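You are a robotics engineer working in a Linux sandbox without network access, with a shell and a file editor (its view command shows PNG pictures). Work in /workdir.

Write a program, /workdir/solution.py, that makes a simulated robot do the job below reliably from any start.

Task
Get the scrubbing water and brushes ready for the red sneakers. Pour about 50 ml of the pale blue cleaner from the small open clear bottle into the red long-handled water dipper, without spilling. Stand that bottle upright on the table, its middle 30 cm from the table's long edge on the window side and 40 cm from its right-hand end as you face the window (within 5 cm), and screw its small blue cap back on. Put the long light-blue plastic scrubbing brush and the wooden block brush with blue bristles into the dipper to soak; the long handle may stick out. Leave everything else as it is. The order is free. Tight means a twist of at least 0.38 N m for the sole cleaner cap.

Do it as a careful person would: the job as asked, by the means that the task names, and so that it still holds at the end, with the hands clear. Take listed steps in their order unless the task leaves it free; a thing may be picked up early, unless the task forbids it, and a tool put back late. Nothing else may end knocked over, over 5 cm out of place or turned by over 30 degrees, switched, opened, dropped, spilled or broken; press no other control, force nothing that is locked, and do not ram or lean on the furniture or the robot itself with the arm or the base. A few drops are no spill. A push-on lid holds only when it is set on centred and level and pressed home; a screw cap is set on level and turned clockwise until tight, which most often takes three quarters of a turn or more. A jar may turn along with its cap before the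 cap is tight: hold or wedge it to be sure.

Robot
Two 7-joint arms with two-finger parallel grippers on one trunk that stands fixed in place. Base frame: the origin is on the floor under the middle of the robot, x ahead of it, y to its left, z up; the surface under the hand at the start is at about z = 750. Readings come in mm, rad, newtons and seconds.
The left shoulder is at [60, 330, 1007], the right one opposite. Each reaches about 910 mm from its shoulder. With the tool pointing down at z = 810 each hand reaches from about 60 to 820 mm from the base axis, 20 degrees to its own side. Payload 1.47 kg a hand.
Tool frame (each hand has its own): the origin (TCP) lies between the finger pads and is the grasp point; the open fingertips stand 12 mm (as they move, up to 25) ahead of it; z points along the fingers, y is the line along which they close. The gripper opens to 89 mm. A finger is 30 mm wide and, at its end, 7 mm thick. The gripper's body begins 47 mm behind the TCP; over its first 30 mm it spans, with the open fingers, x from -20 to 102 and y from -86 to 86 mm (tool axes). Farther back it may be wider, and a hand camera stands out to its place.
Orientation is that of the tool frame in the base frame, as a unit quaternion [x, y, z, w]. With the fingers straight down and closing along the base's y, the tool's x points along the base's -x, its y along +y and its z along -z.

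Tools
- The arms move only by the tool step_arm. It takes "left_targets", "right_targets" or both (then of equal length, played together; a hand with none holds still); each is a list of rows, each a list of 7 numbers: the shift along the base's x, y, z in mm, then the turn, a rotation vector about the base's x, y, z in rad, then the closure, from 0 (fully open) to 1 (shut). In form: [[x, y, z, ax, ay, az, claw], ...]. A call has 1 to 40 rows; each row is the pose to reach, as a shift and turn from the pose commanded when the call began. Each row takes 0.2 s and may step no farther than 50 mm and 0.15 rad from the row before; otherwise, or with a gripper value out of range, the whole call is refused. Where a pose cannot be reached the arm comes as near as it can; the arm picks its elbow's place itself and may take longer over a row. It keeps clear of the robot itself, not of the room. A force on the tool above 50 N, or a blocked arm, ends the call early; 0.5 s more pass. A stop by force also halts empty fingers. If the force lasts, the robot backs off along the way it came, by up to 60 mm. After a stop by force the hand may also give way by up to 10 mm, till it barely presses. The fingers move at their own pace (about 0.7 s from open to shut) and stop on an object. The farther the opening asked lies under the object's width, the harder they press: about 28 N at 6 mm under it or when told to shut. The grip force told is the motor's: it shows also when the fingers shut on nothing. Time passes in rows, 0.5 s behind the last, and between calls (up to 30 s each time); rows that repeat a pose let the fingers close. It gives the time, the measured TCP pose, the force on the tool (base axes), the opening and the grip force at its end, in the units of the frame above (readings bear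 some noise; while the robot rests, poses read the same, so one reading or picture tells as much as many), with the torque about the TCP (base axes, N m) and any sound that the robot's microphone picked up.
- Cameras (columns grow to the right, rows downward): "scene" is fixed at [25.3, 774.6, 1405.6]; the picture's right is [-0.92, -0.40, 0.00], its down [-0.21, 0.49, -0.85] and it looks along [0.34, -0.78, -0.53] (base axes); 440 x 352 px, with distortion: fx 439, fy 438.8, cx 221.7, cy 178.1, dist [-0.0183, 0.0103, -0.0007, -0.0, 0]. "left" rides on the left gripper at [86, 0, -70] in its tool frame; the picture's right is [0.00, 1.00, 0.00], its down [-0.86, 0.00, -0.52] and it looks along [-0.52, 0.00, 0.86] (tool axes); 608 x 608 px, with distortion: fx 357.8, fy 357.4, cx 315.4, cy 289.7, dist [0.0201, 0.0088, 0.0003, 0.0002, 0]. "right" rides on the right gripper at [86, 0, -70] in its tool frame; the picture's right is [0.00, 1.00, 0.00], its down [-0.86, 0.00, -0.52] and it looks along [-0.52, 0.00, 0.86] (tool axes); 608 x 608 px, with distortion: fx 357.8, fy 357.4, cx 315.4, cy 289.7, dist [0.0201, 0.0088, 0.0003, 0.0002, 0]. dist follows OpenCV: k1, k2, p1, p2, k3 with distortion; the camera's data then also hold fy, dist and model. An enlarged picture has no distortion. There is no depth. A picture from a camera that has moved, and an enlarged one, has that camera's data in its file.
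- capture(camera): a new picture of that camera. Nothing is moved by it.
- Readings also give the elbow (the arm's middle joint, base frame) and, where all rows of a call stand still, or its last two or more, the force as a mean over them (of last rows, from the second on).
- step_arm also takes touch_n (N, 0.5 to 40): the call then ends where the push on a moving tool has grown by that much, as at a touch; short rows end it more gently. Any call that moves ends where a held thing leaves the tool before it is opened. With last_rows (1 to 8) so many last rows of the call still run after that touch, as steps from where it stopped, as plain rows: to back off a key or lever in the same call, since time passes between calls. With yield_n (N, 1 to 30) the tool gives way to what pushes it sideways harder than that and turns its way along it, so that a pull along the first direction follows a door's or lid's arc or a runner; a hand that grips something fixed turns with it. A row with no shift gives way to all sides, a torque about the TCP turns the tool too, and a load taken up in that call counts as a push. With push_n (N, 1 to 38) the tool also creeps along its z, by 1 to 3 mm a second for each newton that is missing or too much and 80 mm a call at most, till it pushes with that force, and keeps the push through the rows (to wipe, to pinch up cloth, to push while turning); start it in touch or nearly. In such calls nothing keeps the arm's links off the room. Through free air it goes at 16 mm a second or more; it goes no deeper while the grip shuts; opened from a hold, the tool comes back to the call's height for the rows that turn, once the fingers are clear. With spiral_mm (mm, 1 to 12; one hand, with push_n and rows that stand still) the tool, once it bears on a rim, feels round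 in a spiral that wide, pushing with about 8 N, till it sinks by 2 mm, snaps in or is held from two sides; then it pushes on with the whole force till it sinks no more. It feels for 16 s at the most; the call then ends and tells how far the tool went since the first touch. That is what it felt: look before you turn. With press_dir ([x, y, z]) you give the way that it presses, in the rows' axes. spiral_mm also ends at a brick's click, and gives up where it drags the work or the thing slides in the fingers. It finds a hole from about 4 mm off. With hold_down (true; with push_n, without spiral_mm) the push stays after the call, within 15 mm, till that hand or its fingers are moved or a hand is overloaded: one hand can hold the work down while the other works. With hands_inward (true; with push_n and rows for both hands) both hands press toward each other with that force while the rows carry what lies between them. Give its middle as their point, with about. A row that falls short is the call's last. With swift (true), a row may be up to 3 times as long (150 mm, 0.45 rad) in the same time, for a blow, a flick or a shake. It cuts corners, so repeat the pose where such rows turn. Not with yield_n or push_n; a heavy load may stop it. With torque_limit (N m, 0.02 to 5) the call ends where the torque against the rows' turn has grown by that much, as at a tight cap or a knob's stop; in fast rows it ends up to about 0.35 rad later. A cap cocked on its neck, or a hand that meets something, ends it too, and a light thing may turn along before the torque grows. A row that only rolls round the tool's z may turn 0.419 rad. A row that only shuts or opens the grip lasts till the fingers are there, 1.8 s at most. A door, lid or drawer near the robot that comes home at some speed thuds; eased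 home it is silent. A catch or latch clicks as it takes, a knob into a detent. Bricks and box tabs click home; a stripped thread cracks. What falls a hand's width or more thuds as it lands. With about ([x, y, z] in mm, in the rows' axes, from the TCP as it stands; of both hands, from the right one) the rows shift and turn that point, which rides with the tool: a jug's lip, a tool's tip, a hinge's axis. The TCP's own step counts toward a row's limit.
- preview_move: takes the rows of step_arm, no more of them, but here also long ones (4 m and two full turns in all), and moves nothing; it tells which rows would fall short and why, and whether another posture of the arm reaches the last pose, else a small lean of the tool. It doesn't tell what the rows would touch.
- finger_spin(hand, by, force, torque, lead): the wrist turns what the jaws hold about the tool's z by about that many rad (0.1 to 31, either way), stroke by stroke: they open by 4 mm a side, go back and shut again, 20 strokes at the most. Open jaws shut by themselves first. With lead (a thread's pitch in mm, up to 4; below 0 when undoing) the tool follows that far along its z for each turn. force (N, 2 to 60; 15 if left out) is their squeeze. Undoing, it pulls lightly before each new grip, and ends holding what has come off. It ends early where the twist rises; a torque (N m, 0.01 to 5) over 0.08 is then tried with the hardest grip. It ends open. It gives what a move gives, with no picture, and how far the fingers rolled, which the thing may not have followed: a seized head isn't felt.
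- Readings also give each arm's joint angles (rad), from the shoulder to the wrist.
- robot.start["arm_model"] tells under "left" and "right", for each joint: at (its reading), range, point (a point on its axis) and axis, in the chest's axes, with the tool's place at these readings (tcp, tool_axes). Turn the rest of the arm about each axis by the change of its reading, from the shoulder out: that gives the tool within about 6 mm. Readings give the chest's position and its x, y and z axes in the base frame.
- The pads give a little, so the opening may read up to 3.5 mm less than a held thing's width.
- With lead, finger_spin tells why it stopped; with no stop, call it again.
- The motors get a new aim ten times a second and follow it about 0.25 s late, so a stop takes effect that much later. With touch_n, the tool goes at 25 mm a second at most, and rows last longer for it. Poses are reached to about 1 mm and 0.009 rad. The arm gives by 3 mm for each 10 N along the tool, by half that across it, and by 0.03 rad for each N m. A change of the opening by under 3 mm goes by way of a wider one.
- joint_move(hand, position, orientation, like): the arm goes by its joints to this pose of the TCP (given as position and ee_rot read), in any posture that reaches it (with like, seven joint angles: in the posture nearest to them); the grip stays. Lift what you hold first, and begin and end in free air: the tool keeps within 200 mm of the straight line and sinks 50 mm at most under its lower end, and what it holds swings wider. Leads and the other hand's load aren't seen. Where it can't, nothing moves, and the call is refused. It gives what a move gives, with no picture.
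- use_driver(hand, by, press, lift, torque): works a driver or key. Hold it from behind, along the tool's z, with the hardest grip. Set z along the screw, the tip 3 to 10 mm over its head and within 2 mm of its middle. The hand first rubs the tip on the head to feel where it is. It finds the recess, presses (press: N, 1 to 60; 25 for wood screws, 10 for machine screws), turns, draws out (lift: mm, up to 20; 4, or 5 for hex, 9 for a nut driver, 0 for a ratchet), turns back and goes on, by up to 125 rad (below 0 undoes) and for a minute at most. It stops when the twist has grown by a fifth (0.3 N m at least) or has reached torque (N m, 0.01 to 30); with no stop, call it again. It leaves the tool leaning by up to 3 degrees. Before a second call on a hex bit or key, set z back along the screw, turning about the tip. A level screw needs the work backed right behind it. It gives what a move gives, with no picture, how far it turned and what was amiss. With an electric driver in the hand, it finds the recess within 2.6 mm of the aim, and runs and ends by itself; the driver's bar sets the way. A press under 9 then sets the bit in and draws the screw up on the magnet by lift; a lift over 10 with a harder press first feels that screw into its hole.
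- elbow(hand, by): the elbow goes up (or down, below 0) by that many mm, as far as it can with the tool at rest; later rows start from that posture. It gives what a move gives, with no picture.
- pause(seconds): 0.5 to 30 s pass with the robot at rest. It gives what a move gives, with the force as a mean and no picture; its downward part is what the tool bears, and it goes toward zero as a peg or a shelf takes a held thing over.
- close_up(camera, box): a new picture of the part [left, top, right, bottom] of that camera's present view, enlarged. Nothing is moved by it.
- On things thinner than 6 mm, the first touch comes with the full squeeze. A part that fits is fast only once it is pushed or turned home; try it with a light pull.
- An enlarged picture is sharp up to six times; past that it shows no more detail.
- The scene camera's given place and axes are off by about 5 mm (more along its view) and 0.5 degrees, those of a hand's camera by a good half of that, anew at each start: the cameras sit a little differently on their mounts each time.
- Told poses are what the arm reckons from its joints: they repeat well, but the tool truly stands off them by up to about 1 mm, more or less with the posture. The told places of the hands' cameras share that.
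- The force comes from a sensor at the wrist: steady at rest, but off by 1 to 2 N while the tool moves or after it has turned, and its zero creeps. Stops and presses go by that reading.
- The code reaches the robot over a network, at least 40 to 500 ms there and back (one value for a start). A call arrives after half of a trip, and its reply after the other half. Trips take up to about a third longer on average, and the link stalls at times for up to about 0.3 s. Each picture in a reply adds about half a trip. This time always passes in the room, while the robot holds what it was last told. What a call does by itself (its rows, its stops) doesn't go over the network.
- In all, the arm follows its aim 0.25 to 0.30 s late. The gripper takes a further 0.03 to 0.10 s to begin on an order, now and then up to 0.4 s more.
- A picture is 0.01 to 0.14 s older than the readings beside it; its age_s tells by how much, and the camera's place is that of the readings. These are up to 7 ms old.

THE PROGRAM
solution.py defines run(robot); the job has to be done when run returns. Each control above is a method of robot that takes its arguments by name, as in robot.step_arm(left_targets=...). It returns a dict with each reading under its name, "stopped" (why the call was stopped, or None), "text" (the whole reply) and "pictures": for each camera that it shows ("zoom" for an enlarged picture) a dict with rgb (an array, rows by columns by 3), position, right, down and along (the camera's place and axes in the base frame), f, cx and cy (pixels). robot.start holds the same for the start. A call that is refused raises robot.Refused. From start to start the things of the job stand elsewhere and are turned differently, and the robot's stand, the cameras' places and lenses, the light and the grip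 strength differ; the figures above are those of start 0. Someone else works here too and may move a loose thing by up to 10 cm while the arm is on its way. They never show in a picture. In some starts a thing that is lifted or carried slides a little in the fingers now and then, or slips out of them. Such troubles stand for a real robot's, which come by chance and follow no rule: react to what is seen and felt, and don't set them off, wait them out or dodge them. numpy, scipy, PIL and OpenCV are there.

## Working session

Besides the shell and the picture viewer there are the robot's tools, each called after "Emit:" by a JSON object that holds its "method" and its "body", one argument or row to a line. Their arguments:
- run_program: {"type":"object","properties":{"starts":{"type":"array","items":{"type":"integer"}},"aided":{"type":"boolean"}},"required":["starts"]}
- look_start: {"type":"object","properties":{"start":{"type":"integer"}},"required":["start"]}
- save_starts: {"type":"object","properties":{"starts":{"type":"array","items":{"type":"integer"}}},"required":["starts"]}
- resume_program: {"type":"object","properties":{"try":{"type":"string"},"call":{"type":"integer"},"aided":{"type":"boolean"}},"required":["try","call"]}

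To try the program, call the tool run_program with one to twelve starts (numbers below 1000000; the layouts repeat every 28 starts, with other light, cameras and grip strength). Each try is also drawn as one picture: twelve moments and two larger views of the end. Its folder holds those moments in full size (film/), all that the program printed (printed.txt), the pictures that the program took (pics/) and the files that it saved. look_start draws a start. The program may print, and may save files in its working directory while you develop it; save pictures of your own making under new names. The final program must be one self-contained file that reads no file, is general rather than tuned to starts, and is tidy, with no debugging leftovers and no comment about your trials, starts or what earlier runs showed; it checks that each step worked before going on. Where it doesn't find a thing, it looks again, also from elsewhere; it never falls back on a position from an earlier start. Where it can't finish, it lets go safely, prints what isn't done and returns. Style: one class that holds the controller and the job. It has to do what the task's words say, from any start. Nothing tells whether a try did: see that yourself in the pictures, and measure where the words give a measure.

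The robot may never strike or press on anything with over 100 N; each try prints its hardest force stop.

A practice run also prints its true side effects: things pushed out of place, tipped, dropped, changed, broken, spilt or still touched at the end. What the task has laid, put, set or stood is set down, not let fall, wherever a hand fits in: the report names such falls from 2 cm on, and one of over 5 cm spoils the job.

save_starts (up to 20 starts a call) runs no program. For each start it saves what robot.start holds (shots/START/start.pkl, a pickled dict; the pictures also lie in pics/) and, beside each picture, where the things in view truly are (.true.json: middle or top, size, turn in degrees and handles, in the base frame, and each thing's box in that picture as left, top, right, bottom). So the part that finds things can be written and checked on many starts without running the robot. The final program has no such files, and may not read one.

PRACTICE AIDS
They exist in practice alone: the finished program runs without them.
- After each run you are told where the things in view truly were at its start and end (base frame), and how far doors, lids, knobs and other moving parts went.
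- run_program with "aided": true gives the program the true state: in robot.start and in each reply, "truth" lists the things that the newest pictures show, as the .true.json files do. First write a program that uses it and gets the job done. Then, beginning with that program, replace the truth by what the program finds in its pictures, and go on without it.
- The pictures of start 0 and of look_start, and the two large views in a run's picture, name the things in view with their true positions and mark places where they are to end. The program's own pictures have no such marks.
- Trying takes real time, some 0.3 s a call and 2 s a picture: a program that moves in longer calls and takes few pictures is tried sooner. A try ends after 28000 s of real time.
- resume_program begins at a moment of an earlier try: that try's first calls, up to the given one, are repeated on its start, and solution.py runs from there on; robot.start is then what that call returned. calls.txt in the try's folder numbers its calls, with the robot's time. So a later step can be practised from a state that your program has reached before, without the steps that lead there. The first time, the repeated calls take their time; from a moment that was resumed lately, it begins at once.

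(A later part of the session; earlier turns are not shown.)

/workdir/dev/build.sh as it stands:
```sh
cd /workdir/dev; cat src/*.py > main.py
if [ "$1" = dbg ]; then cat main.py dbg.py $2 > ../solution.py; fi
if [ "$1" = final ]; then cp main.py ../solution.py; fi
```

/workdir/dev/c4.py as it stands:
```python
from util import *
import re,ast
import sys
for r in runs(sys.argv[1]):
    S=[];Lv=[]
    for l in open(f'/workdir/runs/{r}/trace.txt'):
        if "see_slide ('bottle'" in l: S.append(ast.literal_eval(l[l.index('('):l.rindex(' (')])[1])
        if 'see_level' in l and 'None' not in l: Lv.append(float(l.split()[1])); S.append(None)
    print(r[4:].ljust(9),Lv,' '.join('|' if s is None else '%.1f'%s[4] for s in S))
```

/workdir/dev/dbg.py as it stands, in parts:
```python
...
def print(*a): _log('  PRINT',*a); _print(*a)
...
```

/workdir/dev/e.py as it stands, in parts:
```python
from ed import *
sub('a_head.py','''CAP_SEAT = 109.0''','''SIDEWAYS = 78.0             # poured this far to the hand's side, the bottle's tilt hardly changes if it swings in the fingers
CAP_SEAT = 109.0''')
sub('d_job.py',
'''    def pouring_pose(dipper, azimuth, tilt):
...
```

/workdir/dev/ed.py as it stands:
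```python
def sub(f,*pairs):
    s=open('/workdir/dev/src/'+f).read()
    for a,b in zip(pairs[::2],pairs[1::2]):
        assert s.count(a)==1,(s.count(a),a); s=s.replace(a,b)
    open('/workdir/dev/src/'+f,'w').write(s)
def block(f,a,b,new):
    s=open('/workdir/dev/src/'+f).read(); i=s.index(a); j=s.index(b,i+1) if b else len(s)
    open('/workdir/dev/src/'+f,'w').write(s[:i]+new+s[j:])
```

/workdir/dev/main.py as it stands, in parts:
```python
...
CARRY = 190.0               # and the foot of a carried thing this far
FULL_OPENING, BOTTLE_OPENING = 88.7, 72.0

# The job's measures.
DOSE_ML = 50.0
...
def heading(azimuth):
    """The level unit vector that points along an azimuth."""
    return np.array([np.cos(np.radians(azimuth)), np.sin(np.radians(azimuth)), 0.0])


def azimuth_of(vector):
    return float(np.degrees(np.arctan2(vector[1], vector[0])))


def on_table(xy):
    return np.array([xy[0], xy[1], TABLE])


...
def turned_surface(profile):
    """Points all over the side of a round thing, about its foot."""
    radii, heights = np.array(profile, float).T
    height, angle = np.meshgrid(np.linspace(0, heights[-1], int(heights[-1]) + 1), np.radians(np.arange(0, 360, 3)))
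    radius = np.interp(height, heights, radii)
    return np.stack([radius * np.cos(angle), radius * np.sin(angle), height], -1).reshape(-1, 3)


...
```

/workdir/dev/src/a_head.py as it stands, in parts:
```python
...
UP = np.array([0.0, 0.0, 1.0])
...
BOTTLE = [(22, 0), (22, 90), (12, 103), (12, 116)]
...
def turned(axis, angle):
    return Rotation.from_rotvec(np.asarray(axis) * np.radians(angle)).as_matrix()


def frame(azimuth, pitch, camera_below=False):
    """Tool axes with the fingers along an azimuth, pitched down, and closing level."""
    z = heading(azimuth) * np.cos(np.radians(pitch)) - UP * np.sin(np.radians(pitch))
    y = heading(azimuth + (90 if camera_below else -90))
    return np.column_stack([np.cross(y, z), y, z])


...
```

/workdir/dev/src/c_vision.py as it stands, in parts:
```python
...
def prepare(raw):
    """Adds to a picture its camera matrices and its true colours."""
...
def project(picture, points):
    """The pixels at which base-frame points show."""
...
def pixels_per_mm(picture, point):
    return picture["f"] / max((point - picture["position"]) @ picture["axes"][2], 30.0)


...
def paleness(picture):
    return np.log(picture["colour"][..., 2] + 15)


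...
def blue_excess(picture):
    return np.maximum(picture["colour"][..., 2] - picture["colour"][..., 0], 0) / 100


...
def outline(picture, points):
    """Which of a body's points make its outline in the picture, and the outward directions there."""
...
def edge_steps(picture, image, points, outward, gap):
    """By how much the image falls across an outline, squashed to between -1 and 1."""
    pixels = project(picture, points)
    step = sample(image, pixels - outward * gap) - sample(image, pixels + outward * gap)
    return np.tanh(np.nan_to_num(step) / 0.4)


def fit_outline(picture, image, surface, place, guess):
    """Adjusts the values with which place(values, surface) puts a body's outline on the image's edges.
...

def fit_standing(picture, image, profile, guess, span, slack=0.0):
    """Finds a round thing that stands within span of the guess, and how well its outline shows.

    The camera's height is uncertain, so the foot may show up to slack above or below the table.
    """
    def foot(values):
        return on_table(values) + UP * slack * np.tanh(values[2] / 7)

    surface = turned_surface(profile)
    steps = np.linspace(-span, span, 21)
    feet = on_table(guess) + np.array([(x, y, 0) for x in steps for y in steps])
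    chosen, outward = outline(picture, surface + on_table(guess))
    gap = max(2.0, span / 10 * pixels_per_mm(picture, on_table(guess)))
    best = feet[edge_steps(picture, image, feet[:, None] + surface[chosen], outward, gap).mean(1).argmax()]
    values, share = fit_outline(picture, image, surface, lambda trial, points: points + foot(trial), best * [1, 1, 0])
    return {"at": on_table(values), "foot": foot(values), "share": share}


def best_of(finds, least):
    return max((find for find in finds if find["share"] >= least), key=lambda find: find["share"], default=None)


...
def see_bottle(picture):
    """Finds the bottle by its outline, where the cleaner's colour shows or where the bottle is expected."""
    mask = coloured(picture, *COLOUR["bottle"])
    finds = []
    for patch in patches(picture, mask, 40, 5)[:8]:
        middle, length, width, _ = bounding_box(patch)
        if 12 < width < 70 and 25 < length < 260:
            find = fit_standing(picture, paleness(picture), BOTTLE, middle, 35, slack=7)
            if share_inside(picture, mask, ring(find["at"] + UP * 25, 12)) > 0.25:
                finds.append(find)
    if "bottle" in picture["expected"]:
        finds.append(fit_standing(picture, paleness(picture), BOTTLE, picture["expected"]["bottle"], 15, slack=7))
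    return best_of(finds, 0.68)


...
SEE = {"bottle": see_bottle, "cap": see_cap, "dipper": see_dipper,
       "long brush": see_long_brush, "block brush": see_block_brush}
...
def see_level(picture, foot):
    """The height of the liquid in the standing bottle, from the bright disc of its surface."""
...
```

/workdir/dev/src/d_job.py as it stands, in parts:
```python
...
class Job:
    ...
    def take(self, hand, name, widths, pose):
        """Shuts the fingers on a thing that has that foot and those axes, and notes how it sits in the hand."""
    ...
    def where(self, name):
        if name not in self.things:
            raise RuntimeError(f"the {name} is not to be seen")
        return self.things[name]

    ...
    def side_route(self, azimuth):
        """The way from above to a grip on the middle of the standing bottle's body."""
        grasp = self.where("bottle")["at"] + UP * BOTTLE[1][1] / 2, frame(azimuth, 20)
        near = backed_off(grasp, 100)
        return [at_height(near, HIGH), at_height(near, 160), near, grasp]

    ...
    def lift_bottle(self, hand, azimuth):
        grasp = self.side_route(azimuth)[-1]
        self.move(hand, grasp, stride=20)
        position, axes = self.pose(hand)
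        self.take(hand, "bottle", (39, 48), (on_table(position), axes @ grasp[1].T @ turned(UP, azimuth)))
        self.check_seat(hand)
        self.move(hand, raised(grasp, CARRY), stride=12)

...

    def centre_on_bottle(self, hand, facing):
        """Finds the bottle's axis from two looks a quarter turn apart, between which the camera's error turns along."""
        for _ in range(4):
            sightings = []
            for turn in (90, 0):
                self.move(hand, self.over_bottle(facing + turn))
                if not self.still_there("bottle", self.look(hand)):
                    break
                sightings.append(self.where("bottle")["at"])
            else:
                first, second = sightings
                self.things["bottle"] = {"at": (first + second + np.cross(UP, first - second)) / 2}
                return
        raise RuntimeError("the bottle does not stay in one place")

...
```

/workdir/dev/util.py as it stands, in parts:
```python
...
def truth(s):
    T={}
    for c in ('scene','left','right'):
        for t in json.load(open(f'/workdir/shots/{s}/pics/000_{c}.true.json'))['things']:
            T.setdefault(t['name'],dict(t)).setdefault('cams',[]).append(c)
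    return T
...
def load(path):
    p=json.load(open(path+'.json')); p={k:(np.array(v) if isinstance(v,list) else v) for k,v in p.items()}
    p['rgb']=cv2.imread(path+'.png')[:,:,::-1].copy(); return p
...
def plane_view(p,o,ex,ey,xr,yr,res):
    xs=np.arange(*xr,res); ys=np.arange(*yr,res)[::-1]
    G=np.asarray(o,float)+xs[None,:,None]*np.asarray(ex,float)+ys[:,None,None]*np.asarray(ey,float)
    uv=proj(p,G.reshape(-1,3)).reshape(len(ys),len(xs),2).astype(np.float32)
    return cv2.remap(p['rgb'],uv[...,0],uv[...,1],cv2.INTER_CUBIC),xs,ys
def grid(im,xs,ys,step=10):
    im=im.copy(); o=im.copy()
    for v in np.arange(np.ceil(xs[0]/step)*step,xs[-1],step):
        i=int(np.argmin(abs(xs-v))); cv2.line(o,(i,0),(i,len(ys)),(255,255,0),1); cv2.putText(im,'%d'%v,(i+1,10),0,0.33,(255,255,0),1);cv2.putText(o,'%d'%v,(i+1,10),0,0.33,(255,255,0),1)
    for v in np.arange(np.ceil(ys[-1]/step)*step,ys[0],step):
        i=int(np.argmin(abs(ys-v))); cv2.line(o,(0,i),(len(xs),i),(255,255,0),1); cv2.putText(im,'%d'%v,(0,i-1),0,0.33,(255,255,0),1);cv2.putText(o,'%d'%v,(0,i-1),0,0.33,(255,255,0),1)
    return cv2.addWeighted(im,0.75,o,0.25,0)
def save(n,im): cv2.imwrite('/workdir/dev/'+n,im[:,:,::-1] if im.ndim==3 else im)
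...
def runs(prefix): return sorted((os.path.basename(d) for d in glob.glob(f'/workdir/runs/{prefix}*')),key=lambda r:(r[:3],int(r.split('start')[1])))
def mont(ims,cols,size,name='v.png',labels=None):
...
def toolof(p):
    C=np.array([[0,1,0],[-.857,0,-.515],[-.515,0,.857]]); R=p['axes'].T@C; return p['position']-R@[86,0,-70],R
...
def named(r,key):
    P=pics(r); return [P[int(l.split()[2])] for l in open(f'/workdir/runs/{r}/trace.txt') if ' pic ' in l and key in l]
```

View /workdir/dev/v.png

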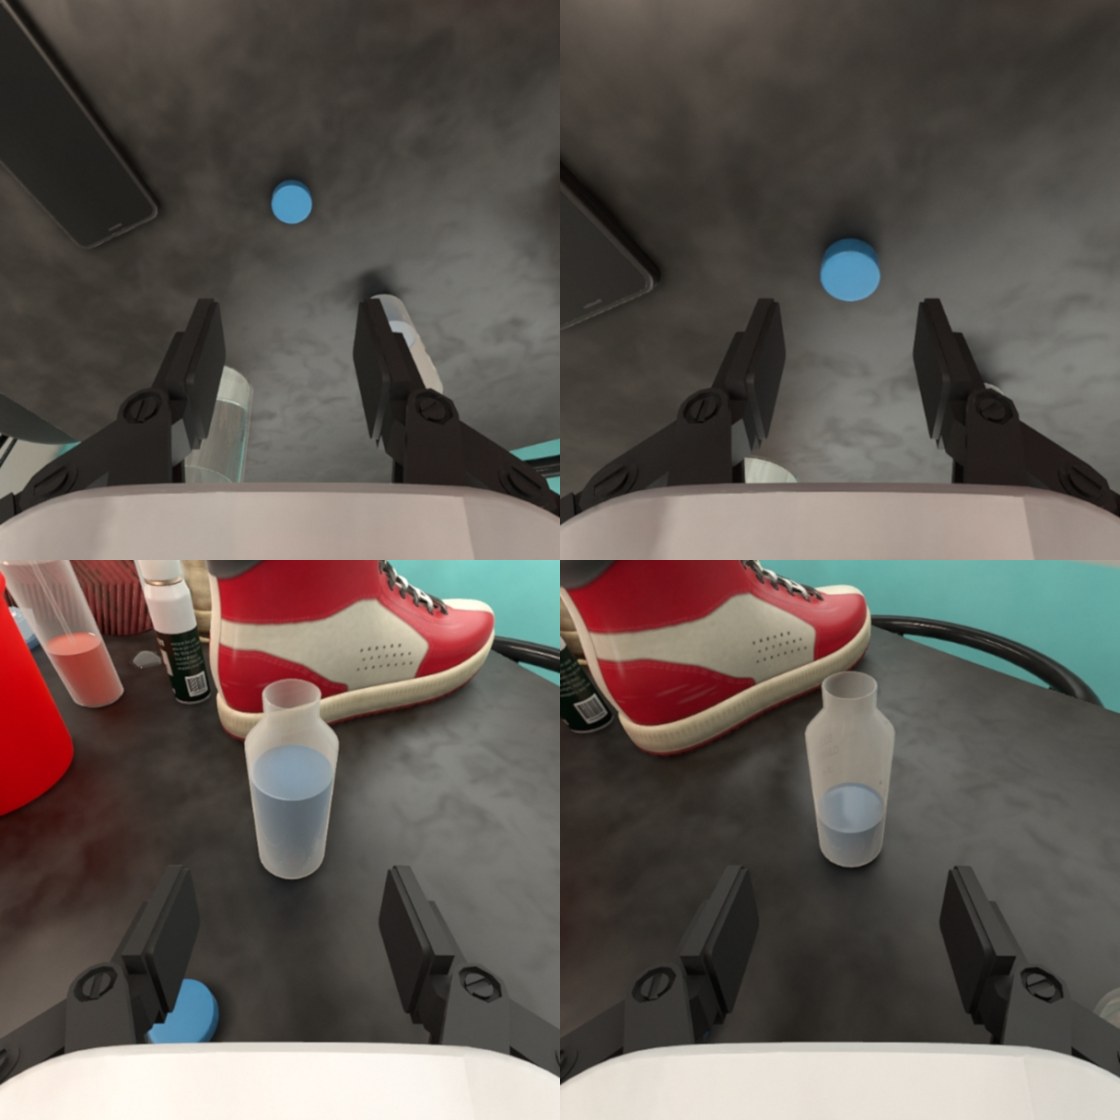

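```bash
cd /workdir/dev; cat > t11.py <<'E'
from util import *; import main as M
np.set_printoptions(precision=2,suppress=True)
r='031_start129'
L=named(r,'pick_cap')
p=M.prepare(load(L[1]))
for sl in (0,7,12,20):
    print(sl,M.fit_standing(p,M.blue_excess(p),M.CAP,[469,-230,750],10,sl))
def draw(p,pts,c=(0,255,0),im=None):
    im=p['rgb'].copy() if im is None else im; ch,_=M.outline(p,pts)
    for u,v in M.project(p,pts[ch]): cv2.circle(im,(int(round(u)),int(round(v))),1,c,-1)
    return im
ims=[]
B=M.turned_surface(M.BOTTLE)
for f,g in ((named(r,'pour_cleaner/approach')[-1],[556,-159,750]),(named(r,'pour_cleaner/stand_bottle/look')[-1],[609,-213,750])):
    p=M.prepare(load(f))
    for sl in (7,12,20):
        o=M.fit_standing(p,M.paleness(p),M.BOTTLE,g,15,sl); print(sl,o,M.see_level(p,o['foot']))
    im=draw(p,B+o['foot']); im=draw(p,B+g,(255,0,255),im); ims.append(im[100:380,175:455])
for f in named(r,'check_seat')[:6]:
    ims.append(load(f)['rgb'])
mont(ims,4,330)
E
python3 t11.py
```

```text
0 {'at': array([ 468.44, -229.56,  750.  ]), 'foot': array([ 468.44, -229.56,  750.  ]), 'share': 0.625}
7 {'at': array([ 470.61, -230.93,  750.  ]), 'foot': array([ 470.61, -230.93,  743.  ]), 'share': 1.0}
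12 {'at': array([ 473.21, -232.44,  750.  ]), 'foot': array([ 473.21, -232.44,  738.  ]), 'share': 1.0}
20 {'at': array([ 473.45, -232.58,  750.  ]), 'foot': array([ 473.45, -232.58,  737.44]), 'share': 1.0}
7 {'at': array([ 559.46, -150.71,  750.  ]), 'foot': array([ 559.46, -150.71,  743.84]), 'share': 1.0} 73.25
12 {'at': array([ 559.45, -150.73,  750.  ]), 'foot': array([ 559.45, -150.73,  743.85]), 'share': 1.0} 73.25
20 {'at': array([ 559.46, -150.73,  750.  ]), 'foot': array([ 559.46, -150.73,  743.84]), 'share': 1.0} 73.25
7 {'at': array([ 612.12, -209.49,  750.  ]), 'foot': array([ 612.12, -209.49,  754.29]), 'share': 0.7083333333333334} 31.0
12 {'at': array([ 612.11, -209.5 ,  750.  ]), 'foot': array([ 612.11, -209.5 ,  754.3 ]), 'share': 0.7083333333333334} 31.0
20 {'at': array([ 615.67, -205.9 ,  750.  ]), 'foot': array([ 615.67, -205.9 ,  743.35]), 'share': 1.0} 35.75
```

View /workdir/dev/v.png

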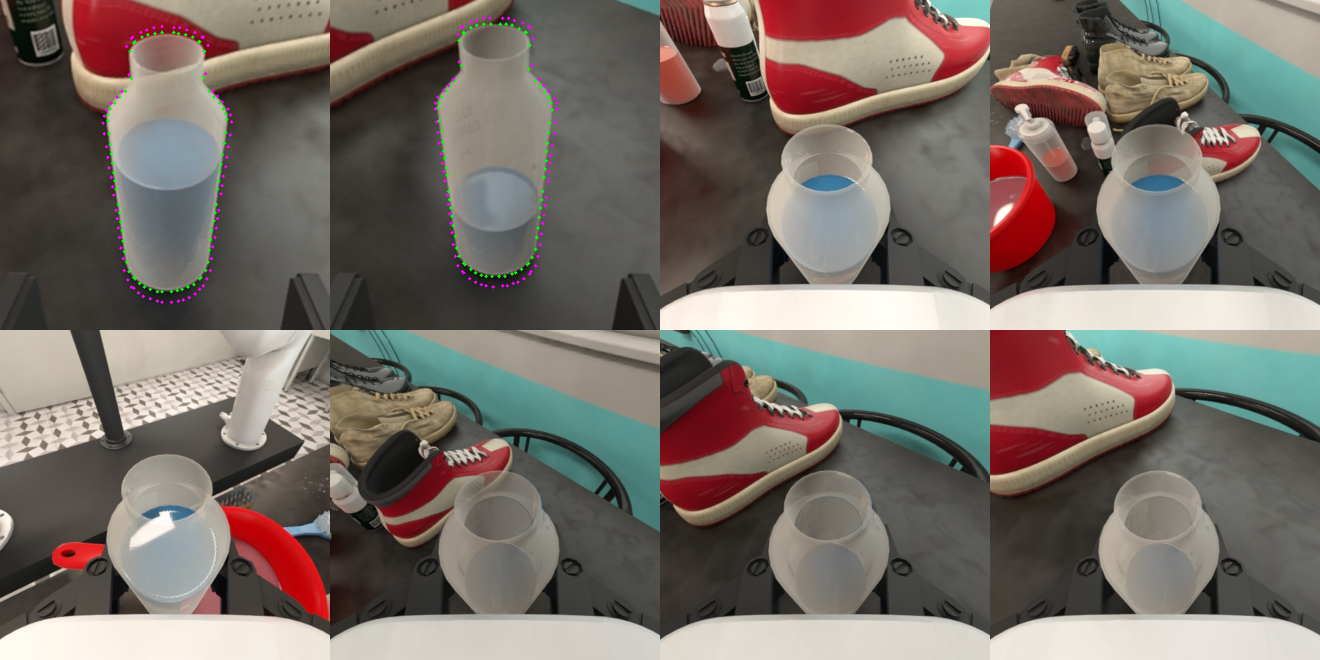

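```bash
cd /workdir/dev; cp main.py old_main.py; python3 - <<'E'
from ed import *
block('c_vision.py','def fit_standing(','def best_of(','''def fit_standing(picture, image, profile, guess, span):
    """Finds a round thing that stands within span of the guess, where its foot shows, and how well its outline does.

    The camera's place is least certain along its view, so the thing may show somewhat nearer or farther than it is.
    """
    def foot(values):
        return on_table(values) + picture["axes"][2] * CAMERA_SLACK * np.tanh(values[2] / 5)

    surface = turned_surface(profile)
    steps = np.linspace(-span, span, 21)
    feet = on_table(guess) + np.array([(x, y, 0) for x in steps for y in steps])
    chosen, outward = outline(picture, surface + on_table(guess))
    gap = max(2.0, span / 10 * pixels_per_mm(picture, on_table(guess)))
    best = feet[edge_steps(picture, image, feet[:, None] + surface[chosen], outward, gap).mean(1).argmax()]
    values, share = fit_outline(picture, image, surface, lambda trial, points: points + foot(trial), best * [1, 1, 0])
    return {"at": on_table(values), "foot": foot(values), "share": share}


''')
s=open('src/c_vision.py').read().replace(', slack=7)',')'); open('src/c_vision.py','w').write(s)
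sub('a_head.py','FULL_OPENING, BOTTLE_OPENING = 88.7, 72.0\n','FULL_OPENING, BOTTLE_OPENING = 88.7, 72.0\nCAMERA_SLACK = 20.0         # a hand camera may sit this far off its told place, along its view\n')
E
sh build.sh; cat > t12.py <<'E'
import sys; from util import *; import main as M, old_main as O
from multiprocessing import Pool
np.set_printoptions(precision=1,suppress=True,linewidth=200)
def one(r):
    k=int(r.split('start')[1]); T=truth(504+k%28); out=[]
    b=np.r_[T['sole cleaner bottle']['centre'][:2],750]; c=np.r_[np.array([520,-230])+off(r),750]; d=np.r_[np.array([408.5,17])+off(r),750]
    for n,f,t in (('bottle',named(r,'pour_cleaner/approach')[1],b),('cap',named(r,'pick_cap/approach')[1],c),('dipper',named(r,'watch')[0],d),('dipper',named(r,'look_into')[0],d)):
        for X in (O,M):
            p=X.prepare(load(f)); p['expected']={n:t+[3,3,0]}; o=X.SEE[n](p); a=M.azimuth_of(p['axes'][2])
            out+= [np.nan]*4 if o is None else [(o['at']-t)@M.heading(a),(o['at']-t)@M.heading(a+90),(o['foot']-o['at'])@p['axes'][2],o['share']*10]
    return out
R=sum((runs(x) for x in sys.argv[1:]),[]); A=np.array(Pool(4).map(one,R))
for r,a in zip(R,A): print(r[9:].ljust(4),' | '.join(' '.join('%5.1f'%v for v in a[i:i+8][[0,4,5,6,7]]) for i in range(0,32,8)))
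print('mean',np.nanmean(A,0).reshape(-1,8)); print('std',np.nanstd(A,0).reshape(-1,8))
E
nproc; python3 t12.py 024 029 031
```

```text
2
100    3.6   3.1   3.0   0.9   8.9 |  -2.0  -2.1  -2.9   5.7  10.0 |   2.6   2.8  -1.0  -0.9   9.6 |  -0.6  -0.5   0.5  -2.7   9.6
101   -0.5  -0.5  -0.9  -0.0  10.0 |  -1.6  -1.6   0.0   1.8  10.0 |   6.1   6.2  -4.9  -0.5   9.6 |   1.0   1.0   5.0  -0.1   9.6
102   -6.1  -0.7   1.0  -8.6   9.2 |   0.9   0.8  -1.0  -7.2  10.0 |   3.0   2.1   2.3   6.4   9.6 |   1.9   1.8  -0.9   6.0   9.6
103    1.8   2.5   2.1  -1.0   9.3 |  -2.1  -2.1  -2.2   1.9  10.0 |   5.1   5.7   1.3  -4.4   9.6 |  -2.8  -2.7  -2.1  -3.8   9.6
104    2.9   0.7  -0.9   3.4   9.3 |  -0.9  -0.8   1.0   5.5  10.0 |   1.4   1.8  -3.5  -2.5   9.7 |   2.5   2.5   1.2  -3.6   9.6
105    0.7   0.9   0.0  -2.3   8.2 |   1.4   1.4  -0.2   1.3  10.0 |   3.0   4.4   0.6  -5.9   9.6 |   0.2   0.2  -2.0  -5.9   9.6
106    1.4  -1.3  -0.5   4.2   9.9 |   0.8   0.7   0.4   5.0  10.0 |   6.8   8.5  -4.6  -4.7   9.6 |  -5.2  -5.2   4.5  -3.3   9.6
107    3.4   1.3  -0.4   3.4   9.3 |  -0.8  -0.9  -0.1   7.1  10.0 |   9.0   9.2  -0.6  -1.7   9.6 |  -6.5  -6.5   0.4  -0.8   9.4
108   -2.1   1.8  -4.0  -6.2   9.4 |  -2.1  -2.0   4.0  -1.2  10.0 |   4.0   4.4  -5.5  -3.0   9.6 |   2.8   2.8   5.0  -4.4   9.6
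109    0.6   3.5   3.8  -4.7   9.3 |  -5.2  -5.2  -3.4   2.7  10.0 |   5.6   5.5  -1.6   0.9   9.6 |  -2.3  -2.4   2.3   0.7   9.4
110   -0.5  -0.0   0.3  -0.8   9.3 |  -0.3  -0.3  -0.2   2.0  10.0 |   5.9   5.4  -1.3   3.9   9.6 |  -2.9  -2.9   0.9   3.9   9.6
111    5.0   4.5   3.2   0.9   9.9 |  -3.4  -3.4  -0.6   7.3  10.0 |   0.2   0.1  -1.3   0.9   9.6 |   3.1   3.1   0.6  -0.2   9.6
14     4.9   3.3  -2.0   2.7   9.3 |  -3.1  -3.1   2.0   7.9  10.0 |   5.0   5.3  -3.5  -1.9   9.6 |  -3.5  -3.5   0.7  -0.3   9.6
103    1.8   2.5   2.0  -1.2   9.0 |  -0.5  -0.5   0.3   2.0  10.0 |   3.6   5.5   1.2  -3.9   9.6 |  -3.0  -3.0  -0.1  -3.7   9.6
105   -0.4   0.0   0.1  -0.8   8.1 |   1.2   1.2   1.8   1.9  10.0 |   3.1   4.6   0.7  -5.0   9.6 |  -0.1  -0.1  -2.1  -5.6   9.6
112    1.0  -1.9  -1.9   5.0   8.2 |   0.5   0.6   0.5   7.6  10.0 |   3.9   3.1  -0.9   8.2   9.7 |   0.5   0.5  -1.3   8.1   9.6
113   -1.1  -1.8   1.1   1.1   9.7 |   1.7   1.6  -1.7   2.4  10.0 |   1.6   1.8  -0.9  -1.1   9.6 |   1.3   1.3   0.3  -1.7   9.6
114    2.2   0.6  -0.9   2.6   8.6 |  -1.3  -1.3   0.4   7.1  10.0 |   6.4   6.5  -4.6  -0.2   9.6 |   1.4   1.6   5.4  -1.8   9.6
115    3.0   3.2   0.9  -0.3   9.3 |  -3.4  -3.4  -1.3   5.6  10.0 |  10.1  10.2  -0.2  -1.3   9.7 |  -5.7  -5.7   3.6  -0.1   9.6
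116   -6.2  -5.8  -1.5  -0.5   8.1 |   5.4   5.4   0.8  -2.0  10.0 |   7.8   7.5  -0.6   1.7   9.7 |  -3.1  -3.1   2.3   1.9   9.6
117   -3.6  -4.2   0.5   0.0   8.1 |   3.8   3.7  -1.6   0.4  10.0 |  -0.2   0.0  -0.5  -1.5   9.6 |   1.2   1.2   1.5  -3.5   9.6
118    2.9   4.4   0.1  -2.3   9.0 |  -1.4  -1.4   0.8   3.1  10.0 |   2.2   1.5  -0.0   4.6   9.6 |  -0.4  -0.5  -0.4   4.3   9.4
120    3.3   2.0  -0.4   2.0  10.0 |  -3.2  -3.1  -1.2   8.2  10.0 |   0.3   0.5  -1.4  -1.0   9.6 |  -0.1  -0.1  -2.3  -2.1   9.4
121    2.1   2.5  -2.2  -0.8   9.9 |  -3.5  -3.6   2.7   4.2  10.0 |   4.1   4.1  -3.7   0.6   9.6 |  -2.1  -2.1  -4.5  -0.9   9.6
122    0.2  -0.7  -0.9   1.4   8.1 |   2.1   2.1  -0.4   4.4  10.0 |   0.7   0.6  -3.7   0.9   9.6 |  -1.6  -1.6   3.0  -0.4   9.6
123   -3.5  -2.1   3.2  -2.2   8.2 |   1.7   1.7  -2.8  -0.7  10.0 |   8.1   7.5   2.1   3.7   9.6 |  -4.6  -4.6   2.0   3.2   9.4
124   -1.7  -1.0   4.1  -1.2   8.9 |  -0.1  -0.1  -3.2  -0.2  10.0 |   4.5   6.9   2.7  -2.1   9.6 |   4.5   4.5   1.2  -3.1   9.4
125   -1.9  -3.0  -3.1   3.0   8.9 |   2.9   2.9   4.1   2.1  10.0 |   5.0   4.5  -1.3   3.3   9.6 |  -0.5  -0.6   0.9   3.7   9.6
126   -2.3  -4.6  -0.6   3.7   9.4 |   3.9   3.8   0.2   1.4  10.0 |   3.9   4.3  -1.9  -2.5   9.6 |  -2.6  -2.6  -0.7  -2.6   9.6
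127   -1.3  -0.1   0.7  -2.0   9.2 |   1.3   1.3  -0.9  -0.0  10.0 |   0.4   1.9   0.1  -5.0   9.7 |  -0.5  -0.5   0.1  -5.8   9.4
128   -1.0   0.8   0.3  -2.9   9.0 |  -1.6  -1.7  -2.2   0.9  10.0 |   2.4   3.0   0.1  -3.6   9.7 |  -0.7  -0.7  -0.5  -4.7   9.6
129    9.0   4.0   0.1   7.9  10.0 |   nan  -3.3  -0.5  14.7  10.0 |   5.2   5.9  -0.9  -9.3   9.7 |  -3.3  -3.1  -0.7  -9.3   9.6
130    6.3   1.6   3.1   7.5   9.4 |  -2.5  -2.3  -1.5  11.1  10.0 |  -0.1  -0.1   2.3   0.3   9.6 |   3.4   3.4  -0.2  -1.6   9.6
131    0.1  -1.3   1.0   2.3   9.4 |  -1.9  -1.9  -3.3   5.1  10.0 |   7.5   8.7   2.0  -6.2   9.6 |  -5.1  -5.0   3.2  -6.2   9.6
mean [[ 0.7  0.3  0.3  9.1  0.4  0.3  0.4  9.1]
 [-0.4 -0.4  0.  10.  -0.5 -0.4  3.5 10. ]
 [ 4.1 -1.  -1.4  9.6  4.4 -1.  -1.   9.6]
 [-1.   0.8 -1.3  9.6 -1.   0.8 -1.4  9.6]]
std [[3.2 1.9 2.  0.6 2.6 1.9 3.4 0.6]
 [2.4 1.9 0.  0.  2.4 1.9 4.  0. ]
 [2.7 2.2 3.9 0.1 2.8 2.2 3.7 0.1]
 [2.8 2.3 3.5 0.1 2.8 2.3 3.7 0.1]]
```

```bash
cd /workdir/dev; python3 c4.py 024; python3 c4.py 029; grep -h "see_slide ('bottle'" /workdir/runs/031_start{125,126,130,120}/trace.txt; python3 - <<'E'
from util import *; import main as M
r='031_start128'
p=M.prepare(load(named(r,'pick_cap/approach')[1])); pos,R=toolof(p)
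im,xs,ys=plane_view(p,pos+R[:,1]*26.2,R[:,2],R[:,0],(-35,35),(-25,25),0.1)
im=np.clip(im.astype(float)*2.5,0,255).astype(np.uint8)
save('v.png',grid(im,xs,ys,5))
E
```

```text
start100  [72.5, 72.5, 37.5] | | -0.2 -0.2 -0.0 -0.6 -0.7 0.1 -0.4 -0.1 |
start101  [73.5, 73.5, 38.0] | | -0.0 -0.2 0.2 -0.2 -0.3 0.3 -0.1 0.1 |
start102  [73.0, 73.0, 36.25] | | -0.1 0.1 0.2 -0.4 -0.5 0.3 0.1 0.2 |
start103  [73.25, 73.25, 72.75, 37.75] | | -0.1 | -0.4 -0.5 -0.3 -0.5 -0.6 -0.1 -0.2 -0.5 |
start104  [72.5, 72.5, 38.25] | | -0.4 -0.4 -0.5 -0.6 -0.7 -0.3 -0.3 -0.3 |
start105  [73.5, 73.5, 42.25, 30.5] | | -0.4 -1.6 -1.6 -1.5 -1.5 -1.0 -1.5 -1.5 | -0.2 -0.3 -1.2 -1.2 -1.3 2.0 1.9 1.9 |
start106  [72.75, 72.75, 36.5] | | -0.2 0.1 -0.3 -0.4 -0.6 -3.1 -3.2 -3.2 |
start107  [73.5, 73.5, 37.25] | | -0.4 -0.6 -0.7 -0.6 -0.5 -1.7 -1.9 -1.9 |
start108  [73.0, 73.0, 37.0] | | -0.3 -0.4 -0.4 -0.5 -0.5 -0.3 -0.4 -0.1 |
start109  [74.0, 74.0, 38.25] | | -0.3 -0.6 -0.1 -0.6 -0.8 -0.5 -0.0 -0.2 |
start110  [73.0, 73.0, 39.25] | | -0.2 -0.4 -0.3 -0.5 -0.7 0.0 -0.4 -0.3 |
start111  [73.25, 73.25, 38.25] | | -0.6 -0.3 -0.4 -0.7 -0.5 -0.0 -0.4 -0.5 |
start14   [72.5, 72.5, 34.5] | | -0.4 -0.4 -0.3 -1.8 -1.8 -1.8 -1.9 -1.9 |
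start103  [73.5, 73.5, 32.5] | | -0.1 -0.1 -0.6 -0.6 5.6 6.6 6.5 6.6 |
start105  [72.5, 72.5, 37.5] | | -0.3 -0.5 -0.3 0.5 0.5 -0.7 -0.8 -0.8 |
start112  [68.5, 68.5, 32.0] | | -0.5 -0.6 -0.5 -0.7 -0.7 -0.4 -0.4 -0.4 |
start113  [74.0, 74.0, 38.25] | | -0.3 -0.0 -0.4 -0.3 -0.4 -0.1 -0.0 -0.4 |
start114  [73.75, 73.75, 38.5] | | -0.5 -0.4 -0.4 -0.6 -0.6 -0.1 -0.6 -0.2 |
start115  [73.75, 73.75, 37.0] | | -0.4 -0.6 -0.8 -0.8 -0.8 -0.6 -0.2 -0.3 |
start116  [72.25, 72.25, 37.0] | | -0.4 -0.2 -0.0 -0.6 -0.6 -0.3 0.0 0.1 |
start117  [73.0, 73.0, 37.25] | | 0.3 0.2 0.3 0.1 0.0 0.5 0.4 0.3 |
start118  [73.5, 73.5, 35.5] | | -0.3 -0.2 -2.7 -2.6 -3.5 -2.7 -5.7 -5.7 |
     see_slide ('bottle', [-0.0, -2.6, -1.0, -0.6, -0.2], 0.78) (0.4s)
     see_slide ('bottle', [-0.4, -3.2, -3.1, -0.5, -0.4], 0.86) (0.4s)
     see_slide ('bottle', [-0.2, -3.7, -2.4, -0.5, -0.5], 0.89) (0.0s)
     see_slide ('bottle', [-2.8, -2.7, -7.4, -0.3, -1.4], 0.92) (0.4s)
     see_slide ('bottle', [-2.7, -2.8, -7.1, -0.3, -1.5], 0.94) (0.0s)
     see_slide ('bottle', [-2.4, -2.6, -6.9, -0.3, -1.4], 0.94) (0.0s)
     see_slide ('bottle', [-0.1, 0.0, -2.5, 0.2, -0.0], 0.88) (0.0s)
     see_slide ('bottle', [-0.6, -0.5, -2.3, 0.1, -0.2], 0.79) (0.4s)
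     see_slide ('bottle', [-0.1, 0.1, -1.4, 0.2, -0.3], 0.75) (0.3s)
     see_slide ('bottle', [-3.7, -0.2, -6.5, -0.0, -1.4], 0.85) (0.3s)
     see_slide ('bottle', [-3.6, -0.1, -7.5, 0.0, -1.7], 0.92) (0.3s)
     see_slide ('bottle', [-3.3, -0.2, -6.4, 0.4, -1.3], 0.75) (0.5s)
     see_slide ('bottle', [-0.5, 3.2, -5.7, 0.1, -0.9], 0.92) (0.4s)
     see_slide ('bottle', [-0.4, 3.2, -5.6, 0.2, -1.0], 0.92) (0.0s)
     see_slide ('bottle', [-0.3, 1.4, -5.0, -0.0, -0.6], 0.71) (0.3s)
     see_slide ('bottle', [-1.3, 3.2, -4.7, 0.8, -0.9], 0.85) (0.4s)
     see_slide ('bottle', [-1.5, 3.5, -6.3, 0.3, -1.0], 0.92) (0.4s)
     see_slide ('bottle', [-1.3, 3.0, -5.7, 0.3, -1.2], 0.92) (0.0s)
     see_slide ('bottle', [-2.0, 0.1, -0.1, 0.1, -0.3], 0.79) (0.4s)
     see_slide ('bottle', [-1.7, 0.3, -1.4, 0.1, -0.5], 0.88) (0.0s)
     see_slide ('bottle', [-1.2, 0.4, 0.3, -0.1, -0.3], 0.79) (0.4s)
     see_slide ('bottle', [-1.4, 0.5, -1.6, 0.0, -0.6], 0.89) (0.4s)
     see_slide ('bottle', [-1.1, 0.4, -0.3, 0.1, -0.3], 0.79) (0.3s)
     see_slide ('bottle', [-1.4, -0.2, -0.2, -0.2, -0.1], 0.83) (0.4s)
     see_slide ('bottle', [-1.4, 0.1, -0.3, -0.1, -0.3], 0.79) (0.4s)
```

View /workdir/dev/v.png

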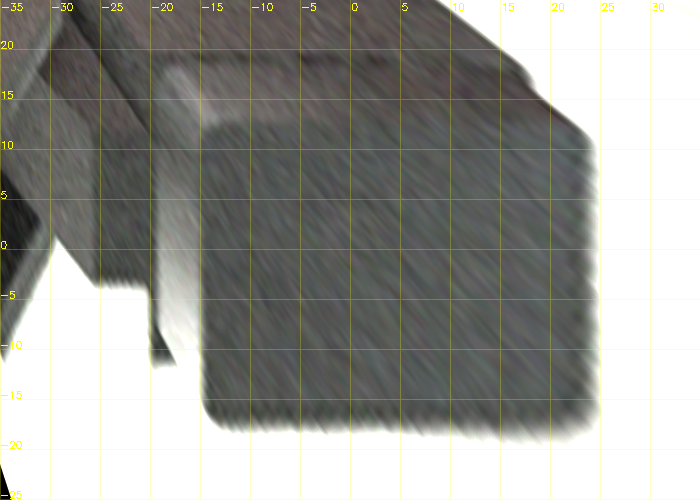

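```bash
cd /workdir/dev; python3 - <<'E'
from ed import *
sub('a_head.py','CAMERA_SLACK =','PAD_MIDDLE = 4.0            # the middle of the pads lies this far ahead of the TCP when they hold the bottle\nCAMERA_SLACK =')
sub('d_job.py','''        grasp = self.where("bottle")["at"] + UP * BOTTLE[1][1] / 2, frame(azimuth, 20)''','''        grasp = self.where("bottle")["at"] + UP * BOTTLE[1][1] / 2 - heading(azimuth) * PAD_MIDDLE, frame(azimuth, 20)''',
'''        self.take(hand, "bottle", (39, 48), (on_table(position), axes @ grasp[1].T @ turned(UP, azimuth)))''',
'''        foot = on_table(position + heading(azimuth) * PAD_MIDDLE)
        self.take(hand, "bottle", (39, 48), (foot, axes @ grasp[1].T @ turned(UP, azimuth)))''')
E
sh build.sh; cat > t13.py <<'E'
import sys; from util import *; import main as M, old_main as O
from multiprocessing import Pool
import re,ast
np.set_printoptions(precision=1,suppress=True,linewidth=200)
def one(r):
    k=int(r.split('start')[1]); T=truth(504+k%28); out=[]
    b=np.r_[T['sole cleaner bottle']['centre'][:2],750]
    e=[ast.literal_eval(l[l.index('{'):l.rindex('}')+1])['at'] for l in open(f'/workdir/runs/{r}/trace.txt') if l.strip().startswith('centre_on_bottle')]
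    e=np.array(e[0] if e else [609,-213,750.])
    for X in (O,M):
        for f,t in ((named(r,'pour_cleaner/approach')[1],b),(named(r,'pour_cleaner/stand_bottle/look')[-1],e)):
            p=X.prepare(load(f)); p['expected']={'bottle':t+[1,1,0]}; o=X.see_bottle(p)
            out+= [X.see_level(p,o['foot']),o['share']*10]
        out.append((out[-4]-out[-2])*1.385)
        S=[]
        for f in named(r,'centre_on_bottle')[:2]:
            p=X.prepare(load(f)); p['expected']={'bottle':e+[2,2,0]}; S.append(X.see_bottle(p))
        out+=[*((S[0]['at']+S[1]['at']+np.cross(M.UP,S[0]['at']-S[1]['at']))/2-e)[:2],min(s['share'] for s in S)*10] if S else [np.nan]*3
    out.append(sum('feel_rim [' in l for l in open(f'/workdir/runs/{r}/trace.txt')))
    return out
R=sum((runs(x) for x in sys.argv[1:]),[]); A=np.array(Pool(2).map(one,R),float)
for r,a in zip(R,A): print(r[9:].ljust(4),' | '.join(' '.join('%5.1f'%v for v in a[i:i+8]) for i in range(0,17,8)))
print('mean',np.nanmean(A,0)); print('std',np.nanstd(A,0))
E
python3 t13.py 024 029 030 031
```

```text
100   72.5   8.9  37.5  10.0  48.5  -0.0   0.0   9.3 |  72.5   8.9  37.2  10.0  48.8  -0.0  -0.0   9.3 |   0.0
101   73.5  10.0  38.0  10.0  49.2   0.0  -0.0   9.7 |  73.5  10.0  38.0  10.0  49.2  -0.0   0.1   9.7 |   0.0
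102   73.0   9.2  36.2  10.0  50.9  -0.0   0.0   9.9 |  73.0   9.2  36.2  10.0  50.9   0.1   0.0  10.0 |   0.0
103   73.2   9.3  37.8  10.0  49.2  -0.0   0.0  10.0 |  73.2   9.3  37.8  10.0  49.2   0.0  -0.1  10.0 |   1.0
104   72.5   9.3  38.2  10.0  47.4  -0.0  -0.0  10.0 |  72.8   9.3  38.2  10.0  47.8   0.0  -0.2  10.0 |   0.0
105   73.5   8.8  30.5  10.0  59.6  -0.0  -0.0  10.0 |  71.8   8.2  30.5  10.0  57.1  -0.0  -0.1  10.0 |   0.0
106   72.8   9.9  36.5  10.0  50.2  -0.0  -0.0  10.0 |  72.5   9.9  36.5  10.0  49.9  -0.1   0.1  10.0 |   0.0
107   73.5   9.3  37.2  10.0  50.2  -0.0   0.0  10.0 |  73.5   9.3  37.0  10.0  50.6  -0.5   1.5  10.0 |   0.0
108   73.0   9.4  37.0  10.0  49.9   0.0  -0.0   9.2 |  73.0   9.4  37.0  10.0  49.9  -0.2   0.4   9.2 |   1.0
109   74.0   9.3  38.2  10.0  49.5   0.0  -0.0   8.6 |  74.0   9.3  38.2  10.0  49.5   0.2  -0.4   8.6 |   0.0
110   73.0   9.3  39.2  10.0  46.7  -0.0  -0.0  10.0 |  73.0   9.3  39.2  10.0  46.7   0.0  -0.1  10.0 |   0.0
111   73.2   9.9  38.2  10.0  48.5  -0.0  -0.0   9.3 |  73.2   9.9  38.2  10.0  48.5  -0.2   0.3   9.3 |   0.0
14    72.5   9.3  34.5  10.0  52.6  -0.0   0.0   9.0 |  72.5   9.3  34.5  10.0  52.6  -0.0  -0.0   9.0 |   2.0
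103   73.5   9.0  32.5   9.6  56.8  -0.0  -0.0  10.0 |  73.5   9.0  32.5   9.6  56.8   0.1  -0.2  10.0 |   1.0
105   72.5   8.1  37.5  10.0  48.5   0.0  -0.0  10.0 |  72.2   8.1  37.2  10.0  48.5   0.1  -0.2  10.0 |   0.0
112   72.8   8.2  32.0  10.0  56.4  -0.0   0.0  10.0 |  73.0   8.2  32.0  10.0  56.8   0.7  -1.4  10.0 |   2.0
113   74.0   9.7  38.2   9.9  49.5   0.0  -0.0  10.0 |  74.0   9.7  38.2   9.9  49.5   0.1  -0.1  10.0 |   0.0
114   73.8   8.5  38.5  10.0  48.8   0.0  -0.0   9.6 |  73.8   8.6  38.5  10.0  48.8  -0.1   0.3   9.6 |   0.0
115   73.8   9.3  37.0  10.0  50.9   0.0   0.0   8.9 |  73.8   9.3  37.0  10.0  50.9   0.2  -0.3   8.9 |   0.0
116   72.2   8.1  37.0   9.7  48.8  -0.0   0.0  10.0 |  72.2   8.1  36.5   9.7  49.5  -0.1   0.1  10.0 |   0.0
117   73.0   7.9  37.2  10.0  49.5  -0.0  -0.0   9.9 |  72.5   8.1  37.2  10.0  48.8  -0.0  -0.1   9.9 |   0.0
118   73.5   9.0  35.5  10.0  52.6  -0.0  -0.0   9.2 |  73.5   9.0  35.5  10.0  52.6  -0.0   0.0   9.2 |   1.0
105   73.5   8.6  37.8  10.0  49.5   0.0   0.0  10.0 |  73.5   8.6  38.0  10.0  49.2   0.0   0.1  10.0 |   1.0
106   73.0   9.2  37.5  10.0  49.2   0.0  -0.0  10.0 |  71.8   8.6  37.5  10.0  47.4  -0.1   0.2  10.0 |   0.0
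112   69.5   7.8  37.5  10.0  44.3   0.0  -0.0   9.6 |  72.8   8.1  37.5  10.0  48.8  -0.0   0.0   9.6 |   0.0
119   73.8  10.0  39.8  10.0  47.1  -0.0  -0.0   8.9 |  73.8  10.0  39.8  10.0  47.1  -0.2   0.3   8.9 |   0.0
120   73.5  10.0  39.2  10.0  47.4  -0.0   0.0   9.7 |  73.5  10.0  39.2  10.0  47.4  -0.3   0.6   9.7 |   0.0
121   73.2   9.9  37.8   9.9  49.2  -0.0   0.0   9.2 |  73.2   9.9  37.8   9.9  49.2   0.1  -0.2   9.2 |   0.0
122   72.2   8.1  37.5  10.0  48.1   0.0   0.0  10.0 |  72.2   8.1  37.5  10.0  48.1   0.0  -0.0  10.0 |   0.0
123   72.8   8.2  38.8   9.7  47.1  -0.0  -0.0  10.0 |  72.8   8.2  38.8   9.7  47.1  -0.1   0.0  10.0 |   0.0
124   73.8   8.9  38.0  10.0  49.5   0.0   0.0  10.0 |  73.8   8.9  38.0  10.0  49.5  -0.0   0.0  10.0 |   0.0
125   73.5   8.9  37.0  10.0  50.6   0.0   0.0  10.0 |  73.5   8.9  37.0  10.0  50.6   0.0   0.1  10.0 |   0.0
126   73.5   9.4  39.0  10.0  47.8  -0.0  -0.0  10.0 |  73.5   9.4  39.0  10.0  47.8  -0.1   0.1  10.0 |   0.0
127   72.5   9.2  37.5  10.0  48.5   0.0  -0.0   9.6 |  72.5   9.2  37.2  10.0  48.8  -0.0   0.2   9.6 |   0.0
128   72.2   9.0  37.0  10.0  48.8   0.0   0.0   9.0 |  72.2   9.2  37.0  10.0  48.8   0.2  -0.3   9.0 |   0.0
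129   73.2  10.0  31.0   7.1  58.5   nan   nan   nan |  73.2  10.0  35.8  10.0  51.9   nan   nan   nan |   0.0
130   72.2   9.4  36.8   9.9  49.2  -0.0   0.0  10.0 |  72.2   9.4  36.8  10.0  49.2  -0.2   0.5  10.0 |   0.0
131   73.8   9.4  40.5  10.0  46.1  -0.0   0.0   9.3 |  73.8   9.4  40.2  10.0  46.4  -0.0  -0.1   9.3 |   0.0
mean [73.   9.1 37.   9.9 49.9 -0.  -0.   9.7 73.   9.1 37.1 10.  49.7 -0.   0.   9.7  0.2]
std [0.8 0.6 2.2 0.5 3.2 0.  0.  0.4 0.6 0.6 2.  0.1 2.5 0.2 0.4 0.4 0.5]
```

```bash
cd /workdir/dev; cat > t14.py <<'E'
import sys; from util import *; import main as M
from multiprocessing import Pool
import re,ast
np.set_printoptions(precision=1,suppress=True,linewidth=200)
def one(r):
    rng=np.random.default_rng(0)
    k=int(r.split('start')[1]); T=truth(504+k%28); out=[]
    b=np.r_[T['sole cleaner bottle']['centre'][:2],750]
    e=[ast.literal_eval(l[l.index('{'):l.rindex('}')+1])['at'] for l in open(f'/workdir/runs/{r}/trace.txt') if l.strip().startswith('centre_on_bottle')]
    e=np.array(e[0] if e else [609,-213,750.]); s=r[9:].ljust(4); bad=0
    for f,t in ((named(r,'pour_cleaner/approach')[0],b),(named(r,'pour_cleaner/approach')[1],b),(named(r,'pour_cleaner/stand_bottle/look')[-1],e)):
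        p=M.prepare(load(f)); L=[]
        for i in range(5):
            p['expected']={'bottle':t+rng.normal(0,3,3)*[1,1,0]}; o=M.see_bottle(p); L.append(M.see_level(p,o['foot']) or 0)
        s+=' %.1f-%.1f'%(min(L),max(L)); bad|=np.ptp(L)>1
    for f in named(r,'centre_on_bottle')[:2]:
        p=M.prepare(load(f)); L=[]
        for i in range(5):
            p['expected']={'bottle':e+rng.normal(0,3,3)*[1,1,0]}; o=M.see_bottle(p); L.append([*o['at'][:2],(o['foot']-o['at'])@p['axes'][2]])
        L=np.array(L); s+=' | %.1f %.1f..%.1f'%(np.hypot(*np.ptp(L,axis=0)[:2]),L[:,2].min(),L[:,2].max())
    return s
R=sum((runs(x) for x in sys.argv[1:]),[]); print('\n'.join(Pool(2).map(one,R)))
E
python3 t14.py 024 029 030 031; grep -h feel_rim\ \\[ /workdir/runs/029_start112/trace.txt
```

```text
100  74.2-74.2 72.5-72.5 37.2-37.2 | 0.0 2.5..2.5 | 0.0 2.6..2.6
101  73.5-73.5 73.5-73.5 38.0-38.0 | 0.0 -1.9..-1.9 | 0.0 -2.2..-2.2
102  71.2-71.2 73.0-73.0 36.2-36.2 | 0.0 -10.6..-10.6 | 0.0 -10.3..-10.3
103  71.0-71.0 73.2-73.2 37.8-37.8 | 0.0 -2.6..-2.6 | 0.0 -2.3..-2.3
104  71.5-71.5 72.8-72.8 38.2-38.2 | 0.0 1.6..1.6 | 0.0 2.2..2.2
105  72.8-72.8 71.8-73.5 30.5-30.5 | 0.0 -1.8..-1.8 | 0.0 -1.7..-1.7
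106  70.2-70.2 72.5-72.5 36.5-36.5 | 0.0 1.5..1.5 | 0.0 1.2..1.2
107  72.5-72.5 73.5-73.5 37.0-37.0 | 0.0 3.2..3.2 | 0.0 3.5..3.5
108  72.0-72.0 73.0-73.0 37.0-37.0 | 0.0 -4.2..-4.2 | 0.0 -5.5..-5.5
109  73.2-73.2 74.0-74.0 38.2-38.2 | 0.0 -2.2..-2.2 | 0.0 -1.2..-1.2
110  73.5-73.5 73.0-73.0 39.2-39.2 | 0.0 -1.6..-1.6 | 0.0 -1.4..-1.4
111  69.2-69.2 73.2-73.2 38.2-38.2 | 0.0 3.8..3.8 | 0.0 2.2..2.2
14   71.0-71.0 72.5-72.5 34.5-34.5 | 0.0 3.7..3.7 | 0.0 4.1..4.1
103  71.2-71.2 73.5-73.5 32.5-32.5 | 0.0 -2.6..-2.6 | 0.0 -2.0..-2.0
105  73.0-73.2 72.2-72.2 37.2-37.2 | 0.0 -1.7..-1.7 | 0.0 -1.2..-1.2
112  74.0-74.0 73.0-73.0 32.0-32.0 | 0.0 3.4..3.4 | 0.0 3.7..3.7
113  74.0-74.0 74.0-74.0 38.2-38.2 | 0.0 -1.3..-1.3 | 0.0 -0.8..-0.8
114  73.8-73.8 73.8-73.8 38.5-38.5 | 0.0 3.6..3.6 | 0.0 2.7..2.7
115  74.0-74.0 73.8-73.8 37.0-37.0 | 0.0 0.2..0.2 | 0.0 1.0..1.0
116  72.5-72.5 72.2-72.2 36.5-36.5 | 0.0 -5.6..-5.6 | 0.0 -5.9..-5.9
117  73.5-73.5 72.5-73.5 37.2-37.2 | 0.0 -1.9..-1.9 | 0.0 -1.9..-1.9
118  72.2-72.2 73.5-73.5 35.5-35.5 | 0.0 -1.3..-1.3 | 0.0 -1.3..-1.3
105  73.5-73.5 73.5-73.5 38.0-38.0 | 0.0 -1.7..-1.7 | 0.0 -1.8..-1.8
106  71.0-71.0 71.8-71.8 37.5-37.5 | 0.0 1.6..1.6 | 0.0 1.0..1.0
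112  73.0-73.0 72.8-72.8 37.5-37.5 | 0.0 3.9..3.9 | 0.0 3.8..3.8
119  73.8-73.8 73.8-73.8 39.8-39.8 | 0.0 1.1..1.1 | 0.0 -0.1..-0.1
120  73.8-73.8 73.5-73.5 39.2-39.2 | 0.0 4.1..4.1 | 0.0 2.3..2.3
121  71.5-71.5 73.2-73.2 37.8-37.8 | 0.0 0.1..0.1 | 0.0 0.8..0.8
122  72.8-72.8 72.2-72.2 37.5-37.5 | 0.0 0.3..0.3 | 0.0 0.4..0.4
123  73.5-73.5 72.8-72.8 38.8-38.8 | 0.0 -3.4..-3.4 | 0.0 -3.6..-3.6
124  72.0-72.0 73.8-73.8 38.0-38.0 | 0.0 -3.2..-3.2 | 0.0 -3.2..-3.2
125  71.5-71.5 73.5-73.5 37.0-37.0 | 0.0 -2.1..-2.1 | 0.0 -2.5..-2.5
126  73.8-73.8 73.5-73.5 39.0-39.0 | 0.0 -1.1..-1.1 | 0.0 -1.5..-1.5
127  71.8-71.8 72.5-72.5 37.2-37.2 | 0.0 -3.0..-3.0 | 0.0 -3.6..-3.6
128  74.2-74.2 72.2-72.2 37.0-37.0 | 0.0 -3.5..-3.5 | 0.0 -2.6..-2.6
129  72.5-72.5 73.2-73.2 35.8-35.8
130  70.8-70.8 72.2-72.2 36.8-36.8 | 0.0 7.0..7.0 | 0.0 6.8..6.8
131  71.0-71.0 73.8-73.8 40.2-40.2 | 0.0 1.4..1.4 | 0.0 1.8..1.8
     feel_rim [0.86, -0.5, 0.0] (0.0s)
     feel_rim [-0.26, -0.96, 0.0] (0.0s)
```

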